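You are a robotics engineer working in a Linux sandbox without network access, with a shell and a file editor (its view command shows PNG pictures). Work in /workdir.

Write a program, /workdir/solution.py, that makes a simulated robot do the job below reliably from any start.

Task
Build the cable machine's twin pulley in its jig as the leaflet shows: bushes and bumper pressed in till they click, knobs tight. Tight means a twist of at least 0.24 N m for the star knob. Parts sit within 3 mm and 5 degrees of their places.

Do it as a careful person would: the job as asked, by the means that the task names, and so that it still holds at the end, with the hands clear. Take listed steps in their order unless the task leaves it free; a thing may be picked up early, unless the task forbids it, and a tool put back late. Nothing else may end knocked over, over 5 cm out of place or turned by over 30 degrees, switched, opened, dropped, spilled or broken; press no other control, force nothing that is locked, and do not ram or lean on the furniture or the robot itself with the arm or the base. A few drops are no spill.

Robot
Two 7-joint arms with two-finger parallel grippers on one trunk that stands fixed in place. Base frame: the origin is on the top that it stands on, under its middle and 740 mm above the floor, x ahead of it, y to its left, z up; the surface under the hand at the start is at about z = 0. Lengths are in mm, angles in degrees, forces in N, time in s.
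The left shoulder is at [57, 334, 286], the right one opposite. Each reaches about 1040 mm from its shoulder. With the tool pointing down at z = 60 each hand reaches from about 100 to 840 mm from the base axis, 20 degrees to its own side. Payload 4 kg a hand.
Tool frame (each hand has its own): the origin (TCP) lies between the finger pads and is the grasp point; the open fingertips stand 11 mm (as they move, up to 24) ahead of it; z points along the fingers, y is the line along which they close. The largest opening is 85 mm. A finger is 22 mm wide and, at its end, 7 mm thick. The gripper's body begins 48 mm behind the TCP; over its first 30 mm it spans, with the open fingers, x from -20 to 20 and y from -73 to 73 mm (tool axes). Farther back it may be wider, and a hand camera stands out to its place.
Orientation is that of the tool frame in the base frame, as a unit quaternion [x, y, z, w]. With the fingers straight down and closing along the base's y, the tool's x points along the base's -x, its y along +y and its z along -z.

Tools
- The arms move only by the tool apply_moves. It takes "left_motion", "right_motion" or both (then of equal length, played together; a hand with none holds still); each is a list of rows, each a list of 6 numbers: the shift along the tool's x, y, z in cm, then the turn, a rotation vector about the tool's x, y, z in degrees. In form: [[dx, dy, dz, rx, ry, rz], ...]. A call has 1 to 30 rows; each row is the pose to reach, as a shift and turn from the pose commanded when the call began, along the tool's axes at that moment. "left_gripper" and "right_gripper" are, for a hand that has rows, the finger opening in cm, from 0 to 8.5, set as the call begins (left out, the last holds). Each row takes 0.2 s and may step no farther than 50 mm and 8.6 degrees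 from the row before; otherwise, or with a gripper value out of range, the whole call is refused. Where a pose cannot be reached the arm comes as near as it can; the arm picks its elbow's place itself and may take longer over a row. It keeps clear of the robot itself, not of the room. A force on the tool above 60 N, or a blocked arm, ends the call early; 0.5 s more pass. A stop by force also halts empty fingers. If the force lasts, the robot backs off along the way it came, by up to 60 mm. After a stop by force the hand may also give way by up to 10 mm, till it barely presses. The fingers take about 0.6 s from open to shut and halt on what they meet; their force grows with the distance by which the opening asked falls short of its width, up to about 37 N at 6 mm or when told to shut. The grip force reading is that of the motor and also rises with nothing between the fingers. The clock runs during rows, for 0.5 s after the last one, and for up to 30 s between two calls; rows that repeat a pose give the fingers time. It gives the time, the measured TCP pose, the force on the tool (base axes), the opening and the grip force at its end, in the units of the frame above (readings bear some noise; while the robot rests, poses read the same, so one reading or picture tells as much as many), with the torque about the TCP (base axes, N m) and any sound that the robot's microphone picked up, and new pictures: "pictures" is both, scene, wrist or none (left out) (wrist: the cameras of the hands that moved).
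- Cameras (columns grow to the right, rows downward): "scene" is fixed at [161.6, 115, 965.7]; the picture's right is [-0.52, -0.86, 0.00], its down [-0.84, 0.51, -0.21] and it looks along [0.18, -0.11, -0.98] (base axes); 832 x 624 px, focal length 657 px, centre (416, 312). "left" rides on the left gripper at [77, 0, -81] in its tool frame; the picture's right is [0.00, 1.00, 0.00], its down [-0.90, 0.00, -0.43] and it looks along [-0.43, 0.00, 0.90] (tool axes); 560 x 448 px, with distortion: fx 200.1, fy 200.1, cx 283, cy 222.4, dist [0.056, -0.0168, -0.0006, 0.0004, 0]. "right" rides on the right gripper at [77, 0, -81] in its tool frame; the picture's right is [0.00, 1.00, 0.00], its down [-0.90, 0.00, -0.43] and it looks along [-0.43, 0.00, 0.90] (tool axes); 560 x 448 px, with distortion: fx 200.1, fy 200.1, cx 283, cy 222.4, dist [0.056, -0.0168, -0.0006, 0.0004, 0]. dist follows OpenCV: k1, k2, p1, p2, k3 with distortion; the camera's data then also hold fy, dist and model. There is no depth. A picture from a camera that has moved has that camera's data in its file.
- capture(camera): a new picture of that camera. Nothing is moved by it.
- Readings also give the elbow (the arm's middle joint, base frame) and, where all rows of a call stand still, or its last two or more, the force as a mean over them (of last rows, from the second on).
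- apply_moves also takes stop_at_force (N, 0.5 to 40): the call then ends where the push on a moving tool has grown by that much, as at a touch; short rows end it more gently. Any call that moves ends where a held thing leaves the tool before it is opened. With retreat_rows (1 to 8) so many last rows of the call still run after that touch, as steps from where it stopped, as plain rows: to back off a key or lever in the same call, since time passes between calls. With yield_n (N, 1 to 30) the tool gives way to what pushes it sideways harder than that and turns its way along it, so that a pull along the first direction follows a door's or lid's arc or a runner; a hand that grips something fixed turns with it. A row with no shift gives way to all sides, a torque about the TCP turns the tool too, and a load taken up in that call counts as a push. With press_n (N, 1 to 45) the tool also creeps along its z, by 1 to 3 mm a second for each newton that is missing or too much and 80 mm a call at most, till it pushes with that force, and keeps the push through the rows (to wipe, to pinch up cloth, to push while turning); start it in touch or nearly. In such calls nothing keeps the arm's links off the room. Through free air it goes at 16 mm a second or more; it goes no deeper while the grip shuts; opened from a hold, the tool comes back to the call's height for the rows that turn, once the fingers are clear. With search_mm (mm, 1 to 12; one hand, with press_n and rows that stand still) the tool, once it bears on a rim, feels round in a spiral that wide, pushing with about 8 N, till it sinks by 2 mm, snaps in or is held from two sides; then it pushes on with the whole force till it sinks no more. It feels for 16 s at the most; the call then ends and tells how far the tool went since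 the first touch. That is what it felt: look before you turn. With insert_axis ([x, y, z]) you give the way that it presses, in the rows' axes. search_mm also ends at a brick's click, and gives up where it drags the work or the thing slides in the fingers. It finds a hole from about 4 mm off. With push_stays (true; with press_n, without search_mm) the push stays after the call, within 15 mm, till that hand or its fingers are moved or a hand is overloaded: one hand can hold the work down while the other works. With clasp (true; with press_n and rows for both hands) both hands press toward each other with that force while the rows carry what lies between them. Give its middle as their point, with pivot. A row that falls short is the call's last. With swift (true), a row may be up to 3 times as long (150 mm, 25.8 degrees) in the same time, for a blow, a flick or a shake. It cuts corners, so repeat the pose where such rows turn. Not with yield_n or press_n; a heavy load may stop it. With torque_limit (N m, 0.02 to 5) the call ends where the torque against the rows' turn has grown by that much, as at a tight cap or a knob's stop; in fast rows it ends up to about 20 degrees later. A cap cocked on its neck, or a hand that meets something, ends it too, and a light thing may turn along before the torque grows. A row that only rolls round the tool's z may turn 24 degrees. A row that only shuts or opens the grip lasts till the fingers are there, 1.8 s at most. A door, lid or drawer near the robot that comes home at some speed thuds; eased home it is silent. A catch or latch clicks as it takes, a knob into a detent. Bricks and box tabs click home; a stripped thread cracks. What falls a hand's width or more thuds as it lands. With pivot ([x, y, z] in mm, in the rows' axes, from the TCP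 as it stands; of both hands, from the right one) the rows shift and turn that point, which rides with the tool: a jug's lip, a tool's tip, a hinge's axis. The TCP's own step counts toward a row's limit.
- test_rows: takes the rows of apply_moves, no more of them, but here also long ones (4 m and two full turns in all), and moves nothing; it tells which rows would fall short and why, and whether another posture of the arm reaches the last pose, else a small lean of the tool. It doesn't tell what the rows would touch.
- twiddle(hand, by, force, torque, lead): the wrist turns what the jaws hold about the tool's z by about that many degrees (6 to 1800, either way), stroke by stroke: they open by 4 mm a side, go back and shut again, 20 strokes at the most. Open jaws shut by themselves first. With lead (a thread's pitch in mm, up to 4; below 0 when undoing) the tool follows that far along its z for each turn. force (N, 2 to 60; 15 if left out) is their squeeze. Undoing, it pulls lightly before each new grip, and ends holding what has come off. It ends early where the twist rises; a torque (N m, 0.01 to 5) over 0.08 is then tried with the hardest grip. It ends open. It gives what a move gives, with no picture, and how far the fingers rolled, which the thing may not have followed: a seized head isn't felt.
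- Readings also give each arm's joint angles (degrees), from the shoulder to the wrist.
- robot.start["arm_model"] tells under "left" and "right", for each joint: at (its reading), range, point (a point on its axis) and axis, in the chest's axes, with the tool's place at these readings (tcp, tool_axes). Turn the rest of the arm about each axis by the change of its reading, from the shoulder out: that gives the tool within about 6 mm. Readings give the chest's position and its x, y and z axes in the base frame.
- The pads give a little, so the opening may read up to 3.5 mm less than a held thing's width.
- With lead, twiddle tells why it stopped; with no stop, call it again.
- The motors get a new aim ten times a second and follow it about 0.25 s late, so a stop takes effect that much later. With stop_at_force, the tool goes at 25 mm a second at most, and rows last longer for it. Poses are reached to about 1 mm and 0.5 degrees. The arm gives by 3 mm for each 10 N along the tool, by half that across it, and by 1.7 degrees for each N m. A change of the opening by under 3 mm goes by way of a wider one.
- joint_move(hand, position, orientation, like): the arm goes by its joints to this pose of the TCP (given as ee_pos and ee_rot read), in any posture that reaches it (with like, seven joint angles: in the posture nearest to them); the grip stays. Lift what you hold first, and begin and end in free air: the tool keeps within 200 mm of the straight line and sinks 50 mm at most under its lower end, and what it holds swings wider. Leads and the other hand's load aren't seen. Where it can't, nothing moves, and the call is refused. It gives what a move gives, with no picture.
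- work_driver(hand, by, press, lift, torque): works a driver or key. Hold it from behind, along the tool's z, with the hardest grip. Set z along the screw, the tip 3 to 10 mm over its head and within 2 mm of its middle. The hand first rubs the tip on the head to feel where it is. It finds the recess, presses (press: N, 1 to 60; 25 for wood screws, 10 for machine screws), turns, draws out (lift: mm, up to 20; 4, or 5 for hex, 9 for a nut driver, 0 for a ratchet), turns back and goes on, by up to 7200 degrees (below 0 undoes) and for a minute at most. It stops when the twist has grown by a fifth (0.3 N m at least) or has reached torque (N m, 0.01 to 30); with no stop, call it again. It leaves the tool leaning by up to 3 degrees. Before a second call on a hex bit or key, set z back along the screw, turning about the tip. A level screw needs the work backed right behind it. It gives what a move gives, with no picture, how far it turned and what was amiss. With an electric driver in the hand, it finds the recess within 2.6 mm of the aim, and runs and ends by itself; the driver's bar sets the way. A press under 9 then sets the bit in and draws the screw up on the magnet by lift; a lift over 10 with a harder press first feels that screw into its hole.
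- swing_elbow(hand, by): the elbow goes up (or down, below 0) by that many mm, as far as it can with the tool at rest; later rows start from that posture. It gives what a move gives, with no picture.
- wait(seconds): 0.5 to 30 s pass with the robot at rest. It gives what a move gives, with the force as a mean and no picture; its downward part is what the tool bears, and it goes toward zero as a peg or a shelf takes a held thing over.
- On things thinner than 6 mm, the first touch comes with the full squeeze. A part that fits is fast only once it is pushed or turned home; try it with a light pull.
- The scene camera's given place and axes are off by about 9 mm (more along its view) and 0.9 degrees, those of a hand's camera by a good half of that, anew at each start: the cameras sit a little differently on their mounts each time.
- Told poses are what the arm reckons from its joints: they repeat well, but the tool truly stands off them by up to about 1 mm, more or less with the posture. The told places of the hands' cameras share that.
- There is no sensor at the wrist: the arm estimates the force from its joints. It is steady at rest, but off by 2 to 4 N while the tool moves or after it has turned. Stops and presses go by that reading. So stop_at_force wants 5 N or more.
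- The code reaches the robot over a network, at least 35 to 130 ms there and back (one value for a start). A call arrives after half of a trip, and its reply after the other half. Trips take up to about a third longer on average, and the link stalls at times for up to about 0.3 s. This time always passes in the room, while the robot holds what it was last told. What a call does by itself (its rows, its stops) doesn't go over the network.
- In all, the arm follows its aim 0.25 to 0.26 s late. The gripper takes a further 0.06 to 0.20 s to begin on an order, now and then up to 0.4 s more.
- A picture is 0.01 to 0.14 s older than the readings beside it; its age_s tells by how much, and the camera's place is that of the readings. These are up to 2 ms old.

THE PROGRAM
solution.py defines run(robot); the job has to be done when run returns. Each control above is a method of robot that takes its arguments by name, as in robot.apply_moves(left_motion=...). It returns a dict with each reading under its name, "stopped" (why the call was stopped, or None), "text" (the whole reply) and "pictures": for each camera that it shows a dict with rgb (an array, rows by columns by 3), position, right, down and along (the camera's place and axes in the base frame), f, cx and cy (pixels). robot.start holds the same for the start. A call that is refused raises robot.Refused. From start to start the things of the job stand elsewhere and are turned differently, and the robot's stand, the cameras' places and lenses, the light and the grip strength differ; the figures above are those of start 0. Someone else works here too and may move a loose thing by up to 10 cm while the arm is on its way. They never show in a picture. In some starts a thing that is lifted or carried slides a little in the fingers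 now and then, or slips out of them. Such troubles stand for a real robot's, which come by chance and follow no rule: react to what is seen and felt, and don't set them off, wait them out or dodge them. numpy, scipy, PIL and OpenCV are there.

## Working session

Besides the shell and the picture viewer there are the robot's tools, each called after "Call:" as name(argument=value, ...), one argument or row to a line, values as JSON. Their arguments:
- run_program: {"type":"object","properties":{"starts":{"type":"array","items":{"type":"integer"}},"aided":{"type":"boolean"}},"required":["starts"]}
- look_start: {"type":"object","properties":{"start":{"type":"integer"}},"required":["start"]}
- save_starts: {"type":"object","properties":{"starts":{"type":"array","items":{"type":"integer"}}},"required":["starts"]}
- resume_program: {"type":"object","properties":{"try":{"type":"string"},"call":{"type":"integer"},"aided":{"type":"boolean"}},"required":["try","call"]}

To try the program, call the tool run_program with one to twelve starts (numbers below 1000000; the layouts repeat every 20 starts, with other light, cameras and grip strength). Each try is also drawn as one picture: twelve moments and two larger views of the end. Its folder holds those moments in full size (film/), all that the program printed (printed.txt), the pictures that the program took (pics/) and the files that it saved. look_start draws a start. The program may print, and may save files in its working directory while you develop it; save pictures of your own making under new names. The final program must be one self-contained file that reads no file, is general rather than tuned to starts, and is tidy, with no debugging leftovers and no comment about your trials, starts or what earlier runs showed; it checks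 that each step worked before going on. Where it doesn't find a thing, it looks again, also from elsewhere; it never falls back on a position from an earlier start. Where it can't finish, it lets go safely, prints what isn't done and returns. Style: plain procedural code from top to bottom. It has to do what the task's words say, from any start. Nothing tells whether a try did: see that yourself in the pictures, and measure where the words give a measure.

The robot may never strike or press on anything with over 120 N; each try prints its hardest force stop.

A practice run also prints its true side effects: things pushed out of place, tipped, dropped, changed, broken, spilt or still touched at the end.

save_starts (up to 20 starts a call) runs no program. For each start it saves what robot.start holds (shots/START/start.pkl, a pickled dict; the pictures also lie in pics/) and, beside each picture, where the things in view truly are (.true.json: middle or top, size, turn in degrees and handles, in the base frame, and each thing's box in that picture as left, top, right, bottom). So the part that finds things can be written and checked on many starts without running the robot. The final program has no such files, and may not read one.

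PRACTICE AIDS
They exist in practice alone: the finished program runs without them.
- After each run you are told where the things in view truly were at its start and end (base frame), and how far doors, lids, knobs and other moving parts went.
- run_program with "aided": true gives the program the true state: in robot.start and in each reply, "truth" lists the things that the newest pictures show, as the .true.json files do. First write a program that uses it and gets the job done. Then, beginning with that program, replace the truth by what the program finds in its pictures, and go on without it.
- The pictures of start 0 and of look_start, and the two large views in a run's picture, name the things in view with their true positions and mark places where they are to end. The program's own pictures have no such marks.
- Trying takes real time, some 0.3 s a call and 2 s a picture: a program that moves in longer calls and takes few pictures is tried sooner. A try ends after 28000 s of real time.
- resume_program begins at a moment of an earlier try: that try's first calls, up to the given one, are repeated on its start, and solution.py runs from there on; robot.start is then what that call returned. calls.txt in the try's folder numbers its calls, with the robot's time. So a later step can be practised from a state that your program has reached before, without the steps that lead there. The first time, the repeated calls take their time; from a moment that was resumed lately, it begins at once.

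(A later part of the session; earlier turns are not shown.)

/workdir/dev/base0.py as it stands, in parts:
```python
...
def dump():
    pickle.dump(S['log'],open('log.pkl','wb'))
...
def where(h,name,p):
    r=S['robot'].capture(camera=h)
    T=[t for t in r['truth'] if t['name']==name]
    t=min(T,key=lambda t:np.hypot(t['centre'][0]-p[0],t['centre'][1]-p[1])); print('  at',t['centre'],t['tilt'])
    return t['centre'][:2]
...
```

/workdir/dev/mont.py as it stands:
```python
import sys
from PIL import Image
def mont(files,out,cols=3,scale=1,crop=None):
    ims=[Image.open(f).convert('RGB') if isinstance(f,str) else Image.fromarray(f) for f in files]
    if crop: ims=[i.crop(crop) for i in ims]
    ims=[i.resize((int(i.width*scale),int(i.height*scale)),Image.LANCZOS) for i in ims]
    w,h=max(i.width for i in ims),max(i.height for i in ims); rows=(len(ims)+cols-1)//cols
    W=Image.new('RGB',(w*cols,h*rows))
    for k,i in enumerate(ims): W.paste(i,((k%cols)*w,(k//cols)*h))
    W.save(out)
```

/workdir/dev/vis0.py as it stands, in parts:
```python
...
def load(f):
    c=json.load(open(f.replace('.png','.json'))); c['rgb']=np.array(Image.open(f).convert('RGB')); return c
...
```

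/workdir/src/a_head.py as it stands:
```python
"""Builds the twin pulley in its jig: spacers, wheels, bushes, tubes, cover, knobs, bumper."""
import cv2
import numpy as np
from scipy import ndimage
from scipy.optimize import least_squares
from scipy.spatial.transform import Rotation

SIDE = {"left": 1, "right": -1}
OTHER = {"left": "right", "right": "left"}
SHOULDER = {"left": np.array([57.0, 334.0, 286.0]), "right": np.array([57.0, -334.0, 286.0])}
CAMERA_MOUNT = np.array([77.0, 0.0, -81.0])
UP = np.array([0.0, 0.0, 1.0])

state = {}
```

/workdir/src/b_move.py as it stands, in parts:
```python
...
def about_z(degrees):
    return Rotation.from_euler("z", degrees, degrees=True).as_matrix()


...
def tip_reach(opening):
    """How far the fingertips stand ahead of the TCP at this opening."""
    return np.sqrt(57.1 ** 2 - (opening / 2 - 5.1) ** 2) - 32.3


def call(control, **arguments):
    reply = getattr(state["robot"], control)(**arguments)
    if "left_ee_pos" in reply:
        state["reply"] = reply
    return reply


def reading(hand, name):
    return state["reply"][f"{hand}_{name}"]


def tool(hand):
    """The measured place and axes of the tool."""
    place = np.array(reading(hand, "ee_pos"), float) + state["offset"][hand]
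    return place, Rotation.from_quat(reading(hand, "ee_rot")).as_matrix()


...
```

View /workdir/v/a.png

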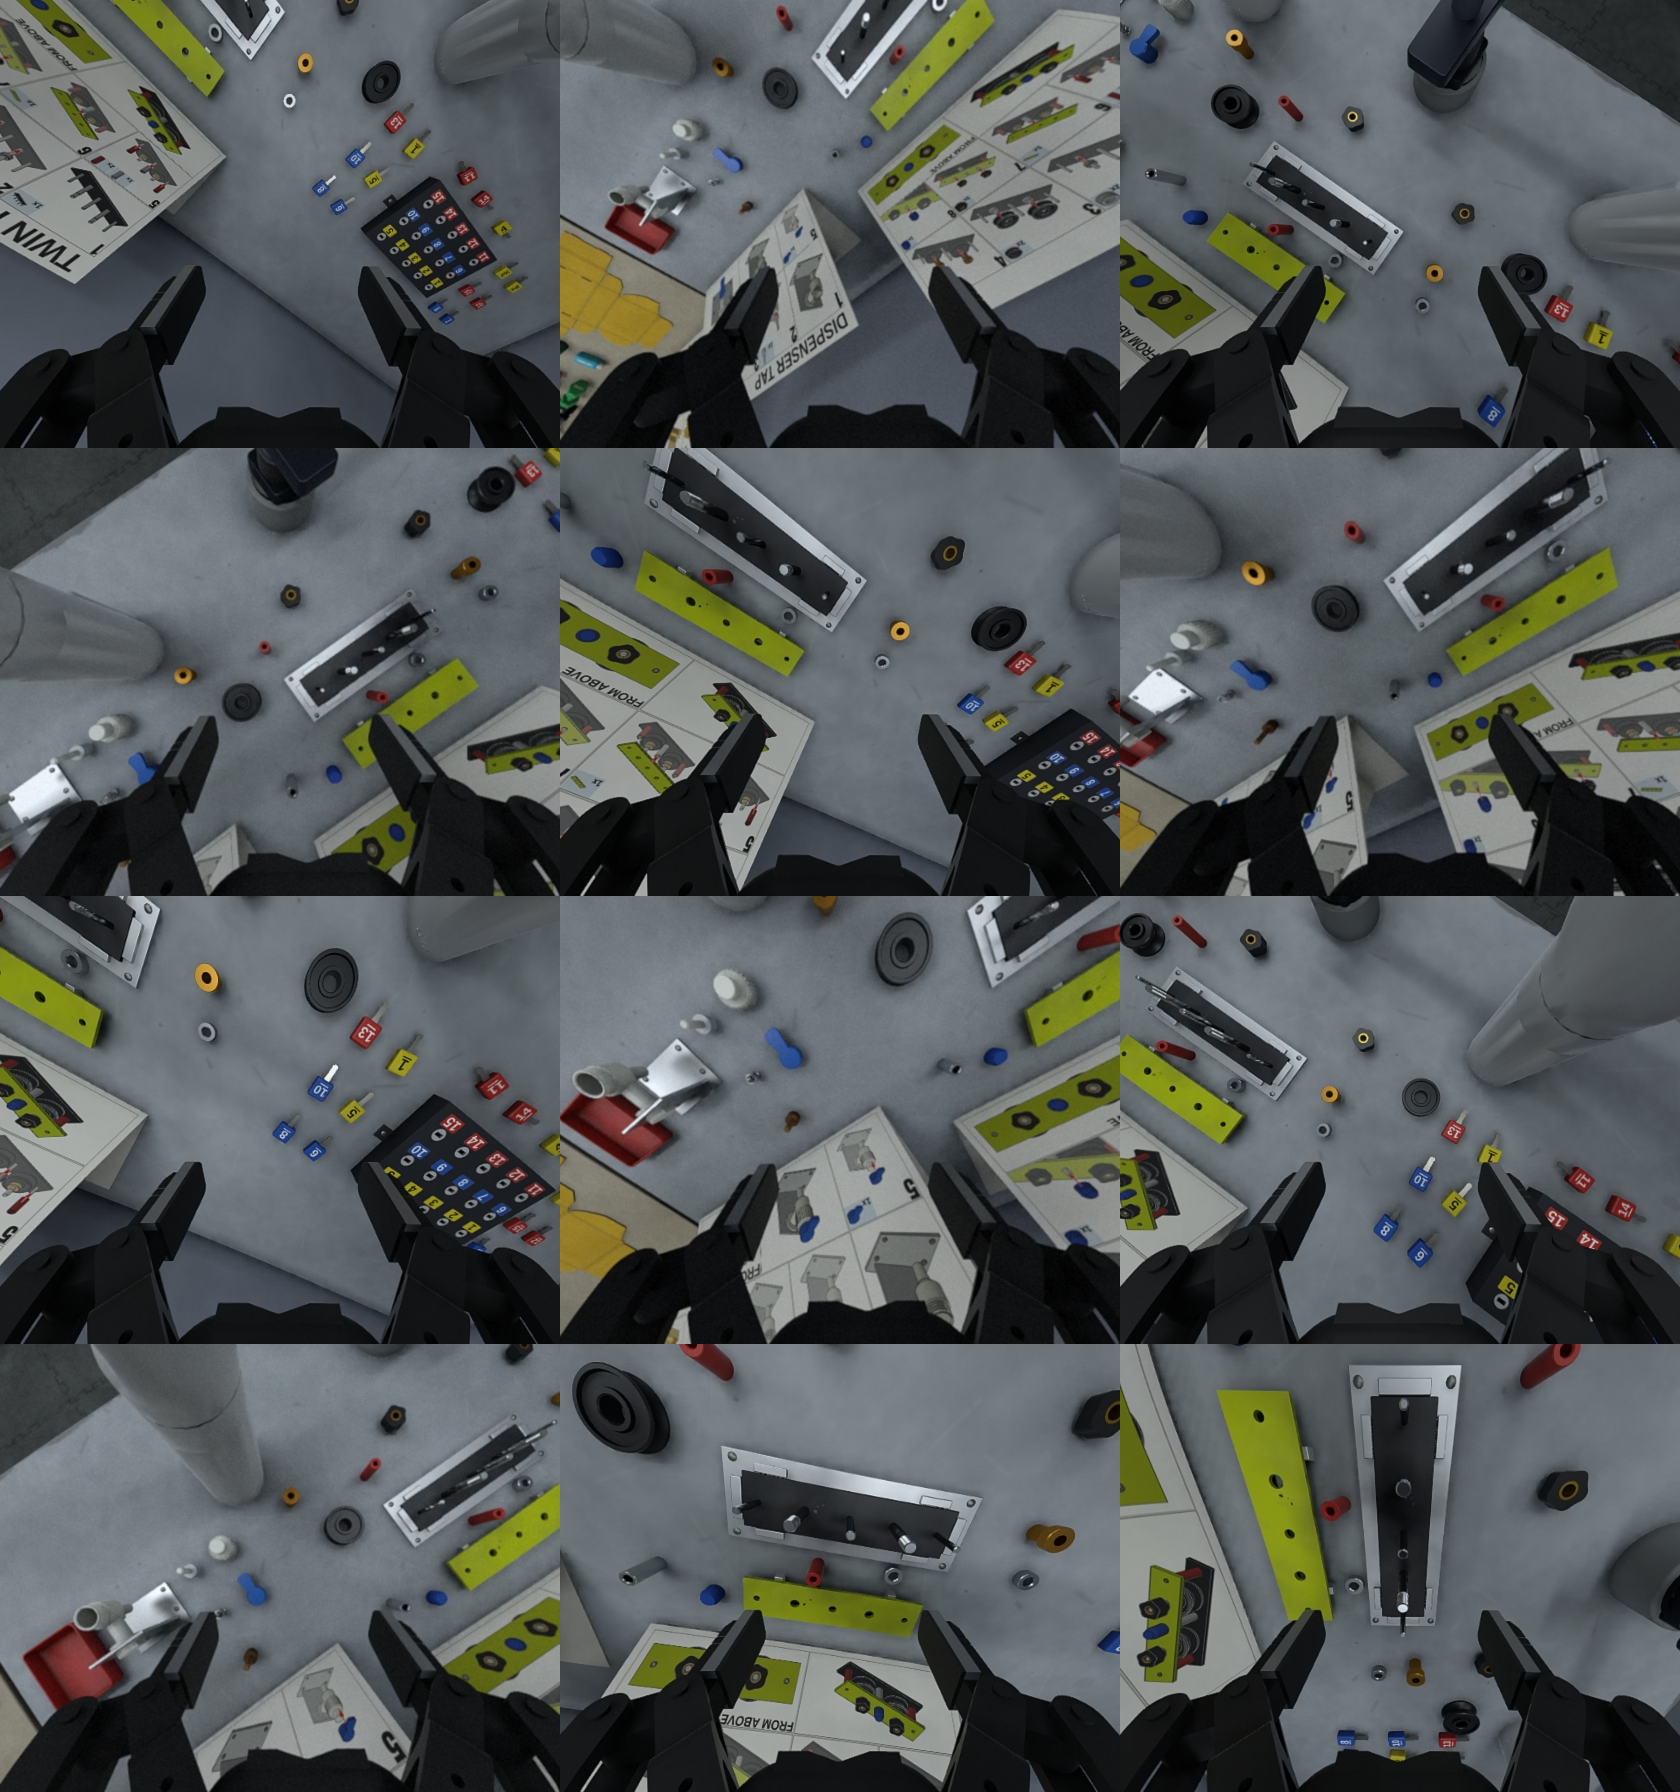

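View /workdir/v/b.png

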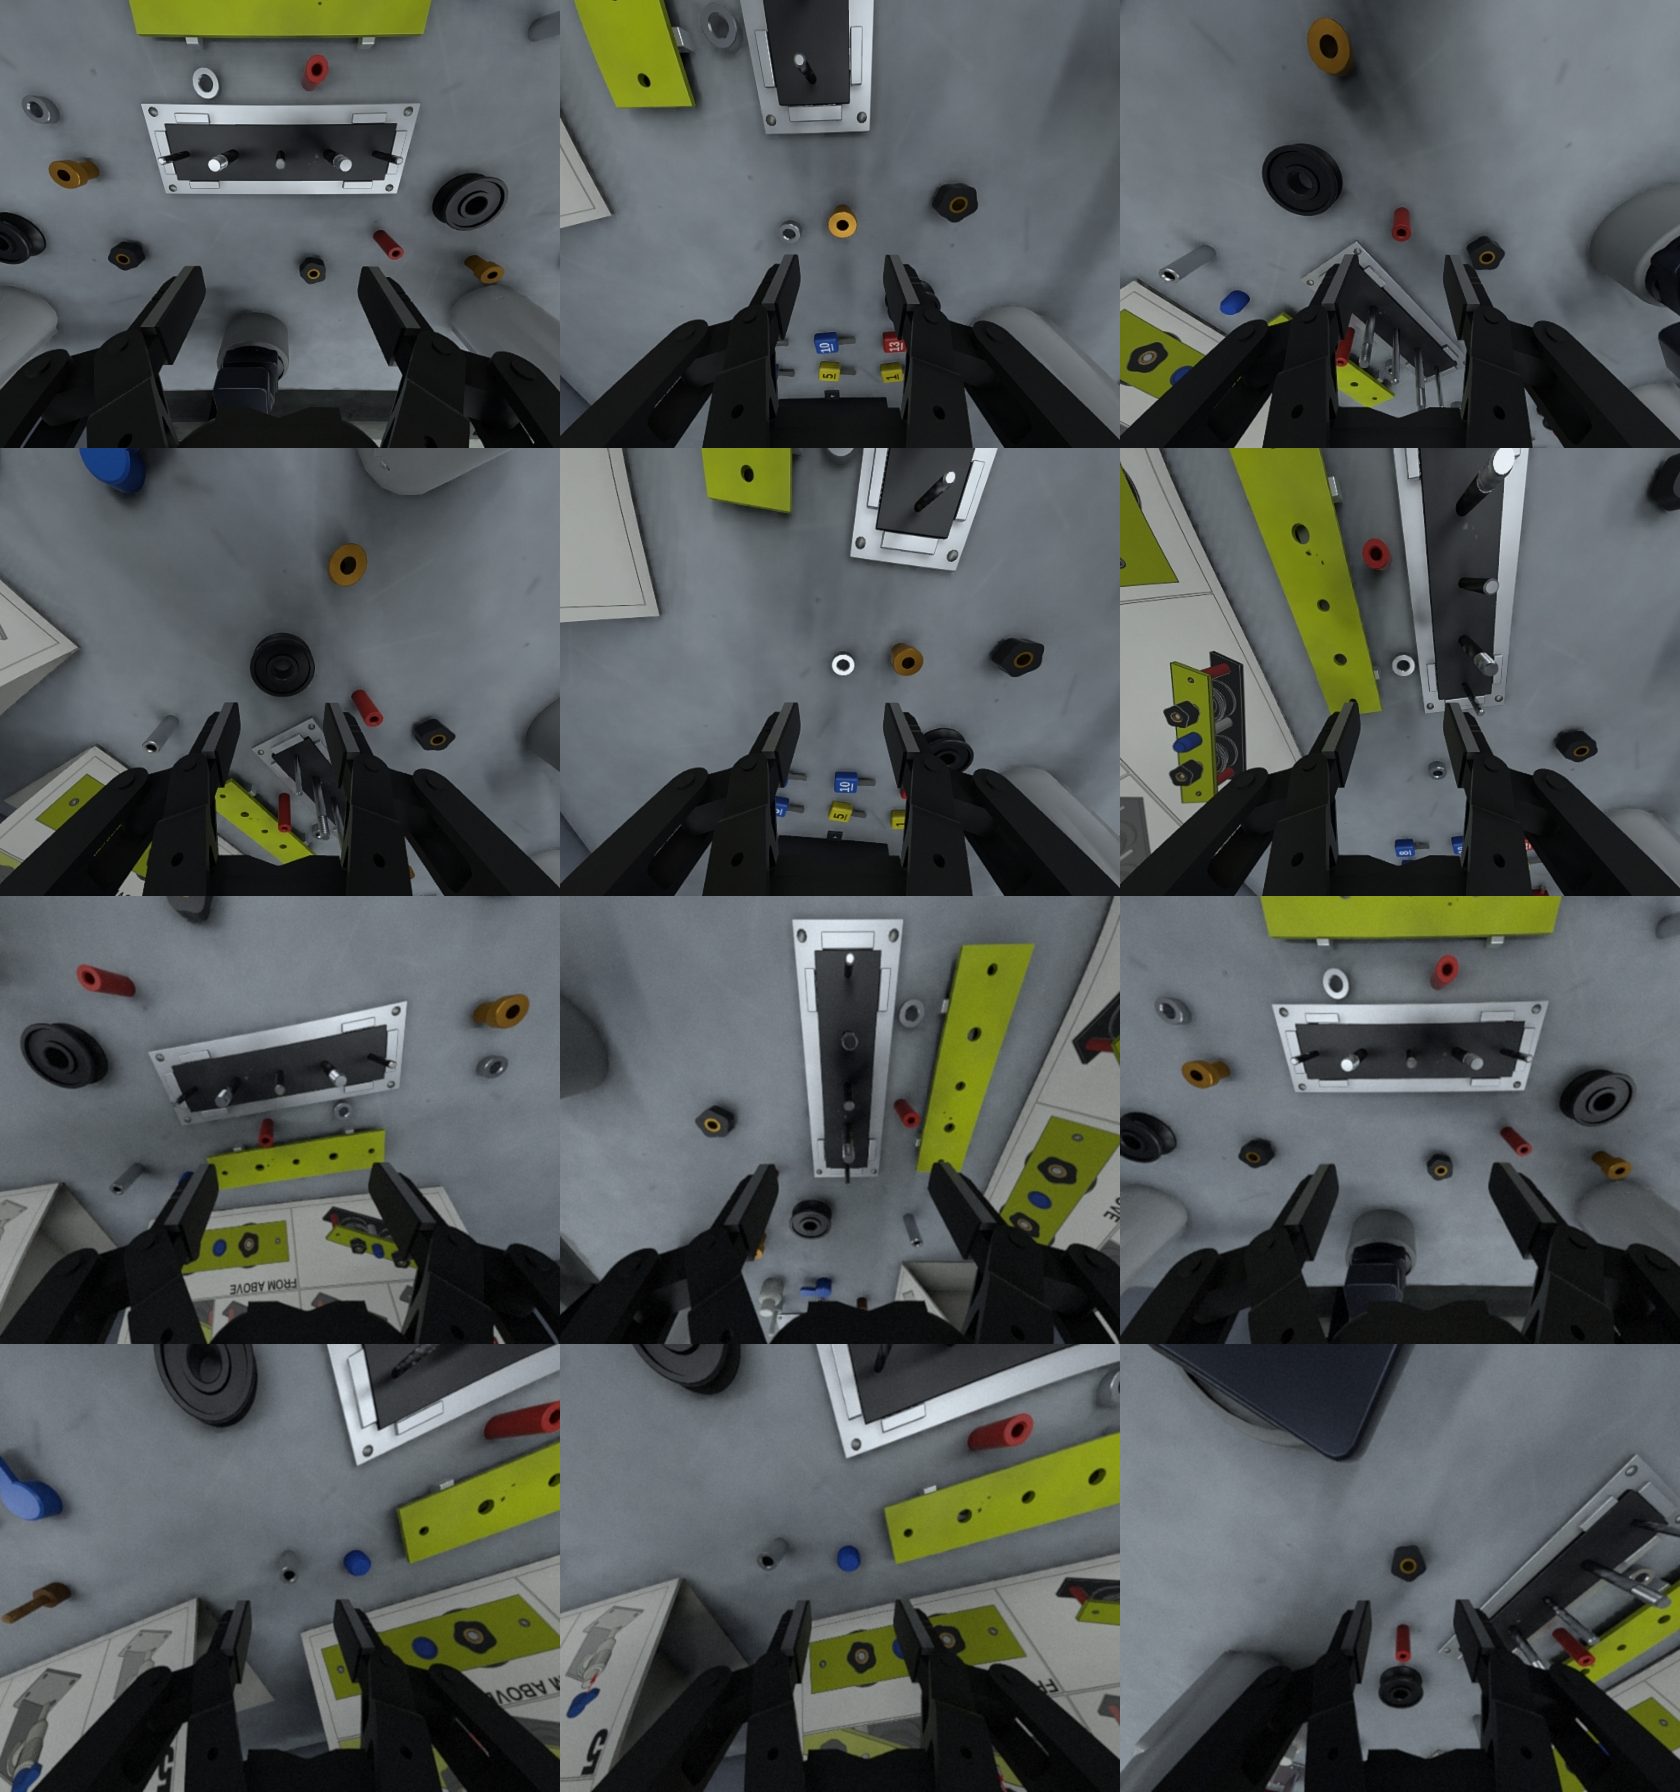

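```bash
cd /workdir && cat > src/c_camera.py <<'EOF'


# ---------------------------------------------------------------- pictures

def as_view(hand, picture):
    """A hand camera's picture, scaled so that the bench is a grey of 1, with the gripper masked out."""
    told = Rotation.from_matrix(np.array([picture["right"], picture["down"], picture["along"]], float).T).as_matrix()
    image = picture["rgb"].astype(np.float32)
    view = {"hand": hand, "place": np.array(picture["position"], float), "axes": told,
            "focal": np.array([picture["f"], picture.get("fy", picture["f"])]),
            "middle": np.array([picture["cx"], picture["cy"]]), "distortion": picture.get("dist", [0] * 5),
            "image": image / np.median(image[:250:3, ::3].reshape(-1, 3), axis=0).astype(np.float32),
            "clear": np.ones(image.shape[:2], np.uint8)}
    view["tool_axes"] = tool(hand)[1]
    view["tool_place"] = view["place"] - view["tool_axes"] @ CAMERA_MOUNT
    half, tip = reading(hand, "opening") / 2, tip_reach(reading(hand, "opening"))
    for side in (-1, 1):
        finger = [[x, side * (half + y), tip + z] for x in (-11, 11) for y in (0, 8) for z in (0, -60)]
        link = [[x, side * y, z] for x in (-14, 14) for y, z in ((half + 2, tip - 38), (half + 24, tip - 36), (70, -62), (5, -62))]
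        for shape in (finger, link):
            hide(view, view["tool_place"] + np.array(shape) @ view["tool_axes"].T, 9)
    view["clear"][395:] = 0
    return view


def look(hand):
    return as_view(hand, call("capture", camera=hand)["pictures"][hand])


def camera(view, mount=None):
    """The camera's place and axes, with the error of its mount taken out."""
    mount = state["mount"][view["hand"]] if mount is None else mount
    return view["place"] + view["axes"] @ mount[:3], view["axes"] @ Rotation.from_rotvec(np.radians(mount[3:])).as_matrix()


def project(view, points, mount=None):
    place, axes = camera(view, mount)
    seen = (np.asarray(points, float) - place) @ axes
    x, y = (np.clip(seen[..., i] / np.maximum(seen[..., 2], 1e-3), -1.7, 1.7) for i in (0, 1))
    k1, k2, p1, p2, k3 = view["distortion"]
    r2 = np.minimum(x * x + y * y, 3.5)
    gain = 1 + r2 * (k1 + r2 * (k2 + r2 * k3))
    bent = [x * gain + 2 * p1 * x * y + p2 * (r2 + 2 * x * x), y * gain + p1 * (r2 + 2 * y * y) + 2 * p2 * x * y]
    return np.stack(bent, -1) * view["focal"] + view["middle"]


def hide(view, points, margin):
    """Masks out what a convex thing with these corners covers."""
    hull = cv2.convexHull(project(view, points).astype(np.int32))
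    cv2.fillConvexPoly(view["clear"], hull, 0)
    cv2.polylines(view["clear"], [hull], True, 0, 2 * margin)


def sample(view, pixels):
    """The colours at a two-dimensional array of pixels, and whether each is in clear sight."""
    pixels = pixels.astype(np.float32)
    colours = cv2.remap(view["image"], pixels, None, cv2.INTER_CUBIC, borderMode=cv2.BORDER_REPLICATE)
    return colours, cv2.remap(view["clear"], pixels, None, cv2.INTER_NEAREST) > 0


def grid(middle, half, step):
    """Points of a level patch; the first index runs along x, the second along y."""
    half = np.broadcast_to(half, 2)
    xs, ys = (middle[i] + step * np.arange(-int(half[i] / step), int(half[i] / step) + 1) for i in (0, 1))
    return np.stack(np.meshgrid(xs, ys, indexing="ij"), -1)


def at_height(points, z):
    points = np.asarray(points, float)[..., :2]
    return np.concatenate([points, np.broadcast_to(z, points.shape[:-1])[..., None]], -1)


def from_above(view, patch, z):
    """The picture as seen from straight above on a level patch at this height."""
    return sample(view, project(view, at_height(patch, z)))


def tint(colours, name):
    """How surely, from 0 to 1, the colours are of the named kind."""
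    red, green, blue = (np.maximum(colours[..., i], 0) for i in range(3))
    top = np.maximum(np.maximum(red, green), blue) + 0.12
    if name == "dark":
        return np.clip((0.85 - top) / 0.3, 0, 1)
    if name == "grey":
        return np.clip((0.3 - (top - 0.12 - np.minimum(np.minimum(red, green), blue)) / top) / 0.15, 0, 1) * np.clip((top - 0.4) / 0.2, 0, 1)
    margin = {"red": np.minimum(red - green - 0.15 * top, 0.3 * top + 2 * (blue - green)),
              "blue": blue - np.maximum(red, green) - 0.05 * top,
              "brass": np.minimum(1.5 * (green - blue), 1.5 * (red - green)),
              "lime": np.minimum(green - blue - 0.2 * top, 0.45 * top + 2 * (green - red))}[name]
    return np.clip(margin / top / 0.25, 0, 1)
EOF
cat > dev/off.py <<'EOF'
"""offline harness: loads src/*.py, gives views of a run"""
import glob, json, pickle, sys, os
import numpy as np
from PIL import Image
sys.path.insert(0,'/workdir/dev')
from mont import mont
np.set_printoptions(suppress=True,linewidth=200,precision=2)
for f in sorted(glob.glob('/workdir/src/*.py')): exec(compile(open(f).read(),f,'exec'))
def reset():
    state.update(offset={h:np.zeros(3) for h in SIDE}, mount={h:np.zeros(6) for h in SIDE})
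def load_run(d, keep=False):
    """returns views (with 'n' call number) and log"""
    if not keep: reset()
    log=pickle.load(open(d+'/log.pkl','rb'))
    files=sorted(f for f in glob.glob(d+'/pics/*.png') if not os.path.basename(f).startswith('000') and 'scene' not in f)
    files.sort(key=lambda f:(int(os.path.basename(f).split('_')[0]),f))
    views=[]; k=0
    for i,(n,kw,r,p) in enumerate(log):
        if 'left_ee_pos' in r: state['reply']=r
        for h in sorted(p):
            if h=='scene': continue
            pic=dict(p[h]); pic['rgb']=np.array(Image.open(files[k]).convert('RGB'))
            v=as_view(h,pic); v['file']=files[k]; v['rgb']=pic['rgb']; v['i']=i; v['truth']=r.get('truth',[]); v['opening']=reading(h,'opening'); k+=1
            views.append(v)
    return views,log
def truth_of(views):
    T={}
    for v in views:
        for t in v['truth']: T[(t['name'],tuple(t['centre']))]=t
    return [T[k] for k in sorted(T)]
def u8(a,g=128): 
    a=np.clip(a*g,0,255).astype(np.uint8)
    return a if a.ndim==3 else np.dstack([a]*3)
RUNS=['runs/008_start18']+['runs/009_start%d'%i for i in (2,6,7,9,11,12,15)]
EOF
cat > /tmp/t.py <<'EOF'
exec(open('dev/off.py').read())
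V,log=load_run(RUNS[1])
print(len(V),[ (v['hand'][0],round(v['opening'])) for v in V])
ims=[]
for v in (V[4],V[15]):
    ims.append(u8(v['image']*(0.6+0.4*v['clear'][...,None])+0.3*(1-v['clear'][...,None])))
    ims.append(u8(np.dstack([tint(v['image'],'red')+tint(v['image'],'brass'),tint(v['image'],'lime')+0.5*tint(v['image'],'brass'),tint(v['image'],'blue')])+0.3*tint(v['image'],'dark')[...,None],255))
mont(ims,'v/a.png',2)
for r in RUNS:
    V,log=load_run(r)
    print(r,[(t['name'],t['centre'],t['yaw']) for t in truth_of(V[:10]) if t['name'] in('cover plate','pulley frame')])
EOF
python3 /tmp/t.py
```

```text
24 [('l', 85), ('r', 85), ('l', 85), ('r', 85), ('l', 85), ('r', 85), ('l', 85), ('r', 85), ('l', 85), ('r', 85), ('l', 85), ('l', 85), ('l', 85), ('l', 50), ('l', 50), ('l', 50), ('l', 50), ('l', 50), ('r', 85), ('r', 85), ('r', 85), ('r', 50), ('r', 50), ('r', 50)]
runs/008_start18 [('cover plate', [386.0, 10.0, 15.0], -90.0), ('pulley frame', [276.0, 10.0, 38.0], -90.0)]
runs/009_start2 [('cover plate', [386.0, -40.0, 15.0], -90.0), ('pulley frame', [276.0, -40.0, 38.0], -90.0)]
runs/009_start6 [('cover plate', [486.0, -140.0, 15.0], -90.0), ('pulley frame', [376.0, -140.0, 38.0], -90.0)]
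runs/009_start7 [('cover plate', [486.0, -140.0, 15.0], -90.0), ('pulley frame', [376.0, -140.0, 38.0], -90.0)]
runs/009_start9 [('cover plate', [386.0, -90.0, 15.0], -90.0), ('pulley frame', [276.0, -90.0, 38.0], -90.0)]
runs/009_start11 [('cover plate', [486.0, 60.0, 15.0], -90.0), ('pulley frame', [376.0, 60.0, 38.0], -90.0)]
runs/009_start12 [('cover plate', [436.0, -90.0, 15.0], -90.0), ('pulley frame', [326.0, -90.0, 38.0], -90.0)]
runs/009_start15 [('cover plate', [386.0, -40.0, 15.0], -90.0), ('pulley frame', [276.0, -40.0, 38.0], -90.0)]
```

View /workdir/v/a.png

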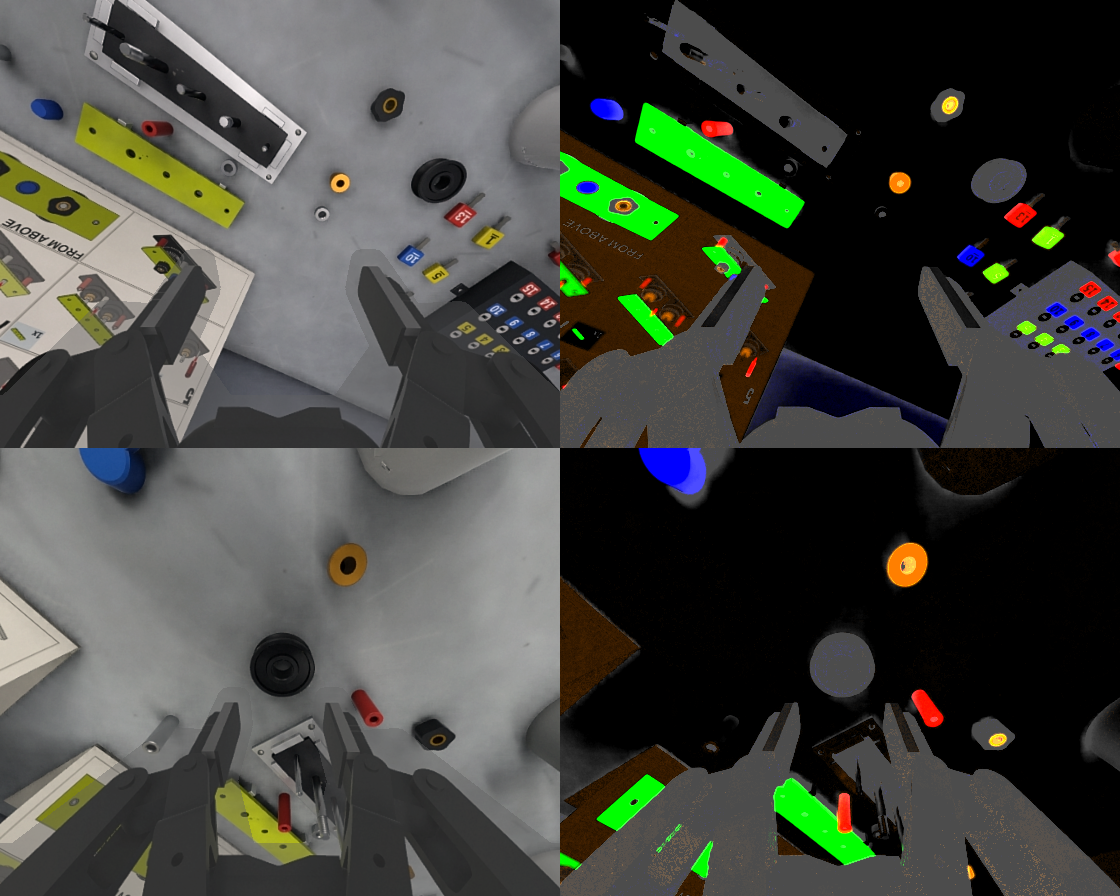

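```bash
cd /workdir && python3 - <<'EOF'
import re
s=open('src/a_head.py').read()
s=s.replace('''
state = {}''','''
PLATE = (212.0, 52.0)                   # length and width of the frame's plate and of the cover
PLATE_HEIGHTS = {"frame": (5.0, 10.0), "cover": (12.0, 17.0)}
POSTS = {-91.0: 56.0, -46.0: 71.0, 0.0: 64.0, 46.0: 71.0, 91.0: 56.0}     # place along the frame: height of the top
COVER_HOLES = {-91.0: 3.75, -46.0: 5.5, 0.0: 4.5, 46.0: 5.5, 91.0: 3.75}  # place along the cover: radius

state = {}''')
open('src/a_head.py','w').write(s)
s=open('src/c_camera.py').read()
s=s.replace("(half + 24, tip - 36), (70, -62), (5, -62))","(half + 30, tip - 34), (80, -62), (5, -62))")
open('src/c_camera.py','w').write(s)
EOF
cat > src/d_plates.py <<'EOF'


# ---------------------------------------------------------------- the frame and the cover
# A plate's place is [x, y, heading]; its long side runs along the heading.

def on_plate(plate, along, across=0.0):
    cos, sin = np.cos(np.radians(plate[2])), np.sin(np.radians(plate[2]))
    return np.stack([plate[0] + along * cos - across * sin, plate[1] + along * sin + across * cos], -1)


def plate_coordinates(plate, points):
    return (np.asarray(points, float)[..., :2] - plate[:2]) @ about_z(plate[2])[:2, :2]


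def spot_plate(views, name, z):
    """Roughly where a dark (frame) or lime (cover) oblong lies, or None."""
    patch = grid((400, 0), (400, 560), 4.0)
    total, count = 0.0, 0.0
    for view in views:
        colours, clear = from_above(view, patch, z)
        total, count = total + (2 * tint(colours, "dark" if name == "frame" else "lime") - 1) * clear, count + clear
    evidence = (total / np.maximum(count, 1)).astype(np.float32)
    best, found = 0.5, None
    for heading in range(0, 180, 3):
        along, across = np.abs(np.moveaxis(plate_coordinates(np.array([0, 0, heading]), grid((0, 0), 130, 4.0)), -1, 0))
        inside = (along < PLATE[0] / 2) & (across < PLATE[1] / 2)
        border = (along < PLATE[0] / 2 + 18) & (across < PLATE[1] / 2 + 18) & ~inside
        score = cv2.filter2D(evidence, -1, (inside / inside.sum() - border / border.sum()).astype(np.float32) / 2)
        if score.max() > best:
            best, found = score.max(), np.r_[patch[np.unravel_index(score.argmax(), score.shape)], heading]
    return found


def plate_outline(name):
    """Points on a plate's outline and holes, with the way out of the plate, as along and across."""
    length, width = PLATE
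    along, across = np.linspace(-0.47, 0.47, 40) * length, np.linspace(-0.4, 0.4, 12) * width
    outline = [[s, side * width / 2, 0, side] for side in (-1, 1) for s in along]
    outline += [[side * length / 2, t, side, 0] for side in (-1, 1) for t in across]
    if name == "cover":
        ways = [(np.cos(angle), np.sin(angle)) for angle in np.arange(10) * np.pi / 5]
        outline += [[s + radius * c, radius * d, -c, -d] for s, radius in COVER_HOLES.items() for c, d in ways]
    return np.array(outline, float)


def find_edges(view, name, plate, heights, reach):
    """Where the picture shows the plate's edges, within reach (mm) of where they are expected."""
    outline = plate_outline(name)
    points = on_plate(plate, outline[:, 0], outline[:, 1])
    ways = on_plate(np.r_[0, 0, plate[2]], outline[:, 2], outline[:, 3])
    facing = ((camera(view)[0][:2] - points) * ways).sum(1) > 0
    hole = np.abs(outline[:, 0]) / PLATE[0] + np.abs(outline[:, 1]) / PLATE[1] < 0.49
    behind_lugs = (np.abs(outline[:, 0]) > 58) & (name == "frame")
    z = np.where(facing, *heights)
    shifts = np.linspace(-1, 1, 61) * (reach + 3)
    line = project(view, at_height(points[:, None] + shifts[:, None] * ways[:, None], z[:, None]))
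    colours, clear = sample(view, line)
    level = np.minimum(colours.mean(-1), 1.3) if name == "frame" else 2.0 * (colours[..., 2] - colours[..., :2].mean(-1))
    slope = ndimage.gaussian_filter1d(level, 0.7 / (shifts[1] - shifts[0]), axis=1, order=1, mode="nearest")
    allowed = np.abs(shifts) <= np.where(hole, min(reach, 2.5), reach)[:, None]
    rows, peak = np.arange(len(line)), np.where(allowed, slope, -1).argmax(1)
    weight = np.maximum(slope - 0.6 * slope[rows, peak, None], 0) * (np.abs(shifts - shifts[peak, None]) < 2.5)
    pixels = (line * weight[..., None]).sum(1) / (weight.sum(1)[:, None] + 1e-9)
    tangent = project(view, at_height(points + ways[:, ::-1] * [0.2, -0.2], z)) - line[:, 30]
    normals = tangent[:, ::-1] * [1, -1] / (np.linalg.norm(tangent, axis=1)[:, None] + 1e-9)
    normals *= np.sign((normals * (line[:, 31] - line[:, 30])).sum(1))[:, None]
    good = clear.all(1) & (slope[rows, peak] / (shifts[1] - shifts[0]) > 0.08) & ~(facing & (hole | behind_lugs))
    good &= ~hole | (reach < 4)
    return outline[good], z[good], pixels[good], normals[good]


def edge_misfit(view, edges, plate, mount, bleed):
    outline, z, pixels, normals = edges
    expected = project(view, at_height(on_plate(plate, outline[:, 0], outline[:, 1]), z), mount)
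    return ((expected - pixels) * normals).sum(1) + bleed


def calibrate(hand, views):
    """Fits the camera's mount and the places of both plates to pictures taken from several sides."""
    names = ("frame", "cover")
    guess = np.r_[state["mount"][hand], state["frame"], state["cover"], 0, 0]
    for reach in (14, 8, 4, 2.5, 2):
        state["mount"][hand] = guess[:6]
        edges = [(view, i, find_edges(view, name, guess[6 + 3 * i:9 + 3 * i], PLATE_HEIGHTS[name], reach))
                 for view in views for i, name in enumerate(names)]

        def misfit(x):
            return np.concatenate([edge_misfit(view, found, x[6 + 3 * i:9 + 3 * i], x[:6], x[12 + i])
                                   for view, i, found in edges] + [x[:6] / [10, 10, 10, 1, 1, 1], x[12:]])

        fit = least_squares(misfit, guess, loss="cauchy", f_scale=max(reach / 6, 0.4))
        guess = fit.x
    state["mount"][hand] = guess[:6]
    return guess[6:9], guess[9:12], guess[12:], np.median(np.abs(fit.fun)), len(fit.fun)
EOF
cat > /tmp/t.py <<'EOF'
exec(open('dev/off.py').read())
import time
M={}
for r in RUNS:
    V,log=load_run(r); t0=time.time()
    state['frame']=spot_plate(V[:4],'frame',10); state['cover']=spot_plate(V[:4],'cover',15)
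    print(r,state['frame'],state['cover'],[t['centre'] for t in truth_of(V[:10]) if t['name'] in('cover plate','pulley frame')],round(time.time()-t0,1))
    for h in SIDE:
        t0=time.time()
        W=[v for v in V if v['hand']==h]
        out=calibrate(h,W[1:8]); print('  ',h,state['mount'][h],*out,round(time.time()-t0,1))
    M[r]=dict(state['mount'])
pickle.dump(M,open('dev/mounts.pkl','wb'))
EOF
python3 /tmp/t.py
```

```text
runs/008_start18 [280.   8.  90.] [392.   8.  90.] [[386.0, 10.0, 15.0], [276.0, 10.0, 38.0]] 0.4
   left [ 3.3  -0.14  0.05 -0.15  0.13  0.32] [277.07   9.2   89.86] [386.99   8.98  89.96] [-0.62 -0.6 ] 0.18273360229799862 1175 0.6
   right [-0.05 -1.15 -0.94  0.05  0.33 -0.38] [276.33  10.53  90.08] [386.57  10.74  90.06] [-0.38 -0.52] 0.21552747019494956 1175 0.8
runs/009_start2 [276. -40.  90.] [384. -36.  90.] [[386.0, -40.0, 15.0], [276.0, -40.0, 38.0]] 0.4
   left [ 1.64 -2.05  5.82 -0.32 -0.3  -0.2 ] [275.95 -38.5   90.19] [386.25 -38.24  90.13] [-0.24 -0.53] 0.18105298841920678 1182 0.7
   right [-6.1  -3.61  3.88 -0.57  0.23  0.77] [275.35 -42.04  89.93] [385.66 -41.91  90.01] [-0.39 -0.61] 0.21033825443803023 1148 0.7
runs/009_start6 [ 372. -140.   87.] [ 484. -136.   90.] [[486.0, -140.0, 15.0], [376.0, -140.0, 38.0]] 0.5
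   left [-2.51  0.62 -6.97 -0.68  0.31 -0.01] [ 376.07 -140.27   90.  ] [ 486.37 -140.16   90.01] [-0.24 -0.63] 0.23181989083543197 1093 0.8
   right [-3.56 -0.21  8.02 -0.08  0.61 -0.21] [ 376.58 -138.99   90.05] [ 486.78 -139.12   90.  ] [-0.28 -0.63] 0.20443176908200153 1050 0.8
runs/009_start7 [ 376. -136.   87.] [ 488. -136.   90.] [[486.0, -140.0, 15.0], [376.0, -140.0, 38.0]] 0.4
   left [-0.59  1.39 -0.18  0.24  0.36  0.53] [ 376.12 -139.92   90.15] [ 486.5  -139.89   90.11] [-0.36 -0.7 ] 0.22063338560314052 1078 0.7
   right [-0.39 -0.72 14.13 -0.15 -0.17  0.12] [ 376.72 -138.81   90.08] [ 487.31 -138.88   89.98] [-0.28 -0.78] 0.25707285067057895 1020 0.7
runs/009_start9 [280. -96.  90.] [388. -92.  90.] [[386.0, -90.0, 15.0], [276.0, -90.0, 38.0]] 0.4
   left [-0.23  4.8   2.22 -0.07  0.14  0.07] [276.33 -90.9   90.13] [386.41 -90.47  90.18] [-0.23 -0.56] 0.1942790207661249 1191 0.6
   right [ 0.43 -4.23 -3.86 -0.07 -0.11 -0.27] [276.66 -90.01  89.87] [386.83 -89.79  89.9 ] [-0.46 -0.55] 0.275837852661544 1187 0.6
runs/009_start11 [376.  60.  90.] [484.  60.  90.] [[486.0, 60.0, 15.0], [376.0, 60.0, 38.0]] 0.4
   left [-1.41 -0.68  1.4  -0.04  0.26 -0.34] [375.29  59.09  90.08] [485.44  59.28  90.1 ] [-0.33 -0.53] 0.2005941380673027 1060 0.6
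   right [ 0.62 -0.52  1.11  0.2  -0.07  0.82] [376.69  59.84  89.98] [486.68  59.84  89.99] [-0.39 -0.5 ] 0.21470881355549026 1051 0.7
runs/009_start12 [316. -88.  90.] [428. -92.  90.] [[436.0, -90.0, 15.0], [326.0, -90.0, 38.0]] 0.4
   left [-0.32  0.07  4.18  0.12 -0.4  -0.7 ] [327.35 -90.32  90.02] [438.09 -90.65  89.95] [-0.12 -0.49] 0.24066176975034048 1151 0.7
   right [ 1.86  5.64 -5.01 -0.57  0.31 -0.22] [324.82 -90.68  90.02] [435.04 -90.44  89.93] [-0.49 -0.61] 0.19351720205555595 1163 0.9
runs/009_start15 [276. -36.  90.] [384. -36.  87.] [[386.0, -40.0, 15.0], [276.0, -40.0, 38.0]] 0.4
   left [-2.79  2.46 -2.44 -0.1  -0.52 -0.05] [276.13 -41.28  89.87] [386.1  -41.27  89.99] [-0.47 -0.55] 0.20597304776251157 1205 0.6
   right [-6.09 -1.27  6.74 -0.08  0.74 -0.29] [276.56 -39.94  89.96] [386.67 -40.31  89.91] [-0.49 -0.58] 0.211044723620321 1168 0.6
```

```bash
cd /workdir && cat > /tmp/t.py <<'EOF'
exec(open('dev/off.py').read())
M=pickle.load(open('dev/mounts.pkl','rb'))
for r in RUNS:
    V,log=load_run(r)
    state['frame']=spot_plate(V[:4],'frame',10); state['cover']=spot_plate(V[:4],'cover',15)
    for h in SIDE:
        W=[v for v in V if v['hand']==h][1:]
        f,c,b,_,_=calibrate(h,W)
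        guess=np.r_[state['mount'][h],f,c,b,0,0,0,0,0]
        edges=[(view,i,find_edges(view,name,guess[6+3*i:9+3*i],PLATE_HEIGHTS[name],2)) for view in W for i,name in enumerate(('frame','cover'))]
        def misfit(x):
            out=[]
            for view,i,found in edges:
                v=dict(view); v['focal']=view['focal']*(1+x[14]/100); v['middle']=view['middle']+x[15:17]; v['distortion']=list(view['distortion']); v['distortion'][0]+=x[17]/100
                e=(found[0],found[1]+x[18],found[2],found[3])
                out.append(edge_misfit(v,e,x[6+3*i:9+3*i],x[:6],x[12+i]))
            return np.concatenate(out)
        fit=least_squares(misfit,guess,loss='cauchy',f_scale=.4)
        print(r[-7:],h[0],guess[:6],fit.x[:6],fit.x[14:],np.median(abs(misfit(guess))).round(2),np.median(abs(fit.fun)).round(2),W[0]['focal'])
EOF
python3 /tmp/t.py
```

```text
start18 l [ 2.98  0.23 -0.33 -0.11  0.19  0.32] [ 3.5   1.86 -2.99 -0.07  0.13  0.36] [0.63 0.33 0.75 0.1  1.61] 0.23 0.22 [200.1 200.1]
start18 r [-0.18 -0.69 -0.44  0.19  0.34 -0.34] [ 0.51  1.5  -2.46  0.36  0.34 -0.39] [-0.16  0.63  0.37  0.17  2.55] 0.27 0.21 [200.1 200.1]
_start2 l [ 1.42 -1.29  5.92 -0.13 -0.23 -0.27] [ 1.83  0.96  1.23 -0.29 -0.37 -0.17] [ 1.27 -0.14  1.62 -0.16  2.82] 0.24 0.19 [200.1 200.1]
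_start2 r [-6.49 -3.13  4.78 -0.43  0.3   0.76] [-7.35 -1.12  1.78 -0.32  0.21  0.7 ] [ 0.48 -1.45  0.56 -0.05  2.44] 0.27 0.18 [200.1 200.1]
_start6 l [-2.49  0.14 -6.83 -0.76  0.29 -0.  ] [-3.33  0.44 -8.26 -0.63  0.01  0.04] [ 0.55 -1.82 -0.75  0.04  1.76] 0.25 0.23 [200.1 200.1]
_start6 r [-3.53  0.01  7.76 -0.07  0.61 -0.24] [-4.75  1.29  5.76 -0.12  0.56 -0.24] [ 0.56 -1.47  1.08 -0.06  1.02] 0.2 0.21 [200.1 200.1]
_start7 l [-0.63  1.23 -0.34  0.21  0.36  0.53] [ 0.37  2.82 -3.88  0.2   0.31  0.59] [ 0.97  0.94  0.54 -0.09  2.46] 0.22 0.18 [200.1 200.1]
_start7 r [-0.08 -0.96 14.39 -0.19 -0.19  0.11] [-0.03  0.84 12.07 -0.16 -0.25  0.07] [ 0.04 -0.17  0.47 -0.1   2.78] 0.29 0.25 [200.1 200.1]
_start9 l [-0.15  4.3   2.09 -0.2   0.12  0.1 ] [-0.49  4.41  1.9  -0.25  0.23  0.11] [ 0.04  0.07  0.11 -0.29  0.52] 0.2 0.18 [200.1 200.1]
_start9 r [ 0.42 -4.19 -3.67 -0.05 -0.1  -0.27] [ 1.27 -1.73 -4.41  0.   -0.3  -0.31] [-0.68  0.02  1.21 -0.16  2.32] 0.28 0.25 [200.1 200.1]
start11 l [-1.22 -0.58  1.84 -0.01  0.19 -0.3 ] [-1.96  0.7  -0.1  -0.06  0.27 -0.29] [ 0.06 -0.41  0.63 -0.1   1.97] 0.25 0.2 [200.1 200.1]
start11 r [ 0.93 -0.7   0.69  0.13 -0.15  0.83] [ 0.17 -0.25  0.42  0.16 -0.17  0.84] [ 0.21 -0.87  0.37 -0.1  -0.08] 0.21 0.19 [200.1 200.1]
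start12 l [-0.22  0.32  4.55  0.18 -0.41 -0.69] [-1.08  1.65  5.8   0.34 -0.07 -0.62] [-1.47  0.69 -0.1  -0.22  2.63] 0.29 0.26 [200.1 200.1]
start12 r [ 2.15  5.28 -5.05 -0.66  0.28 -0.25] [ 1.56  6.73 -6.13 -0.68  0.16 -0.25] [-0.   -0.97  1.   -0.09  0.98] 0.22 0.21 [200.1 200.1]
start15 l [-3.05  2.15 -3.06 -0.2  -0.47 -0.04] [-3.37  1.84 -4.67 -0.44 -0.61 -0.05] [ 1.   -0.95  0.63 -0.23 -0.18] 0.25 0.22 [200.1 200.1]
start15 r [-6.02 -1.27  6.47 -0.11  0.73 -0.31] [-7.12 -0.84  5.8  -0.14  0.64 -0.33] [ 0.41 -1.48  0.5  -0.25  0.14] 0.23 0.21 [200.1 200.1]
```

```bash
cd /workdir && cat > /tmp/t.py <<'EOF'
exec(open('dev/off.py').read())
M=pickle.load(open('dev/mounts.pkl','rb'))
TOP={'short spacer':10,'pulley wheel':20,'brass bush':28,'cable guard':39,'long spacer':39,'star knob':18,'rubber bumper':18}
ims={k:[] for k in TOP}
for r in RUNS:
    V,log=load_run(r); state['mount']=M[r]
    T=truth_of(V[:10])
    for v in V[13:]:
        if v['opening']>60: continue
        for t in T:
            if t['name'] in TOP and np.hypot(*(np.array(t['centre'][:2])-v['tool_place'][:2]))<5:
                h=34 if 'wheel' in t['name'] else 20
                c,cl=from_above(v,grid(t['centre'],h,h/70),TOP[t['name']]); ims[t['name']].append(u8(c))
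L=[]
for k in TOP: L+= (ims[k]+[np.zeros((141,141,3),np.uint8)]*9)[:9]
mont(L,'v/a.png',9)
EOF
python3 /tmp/t.py
```

```text
(no output)
```

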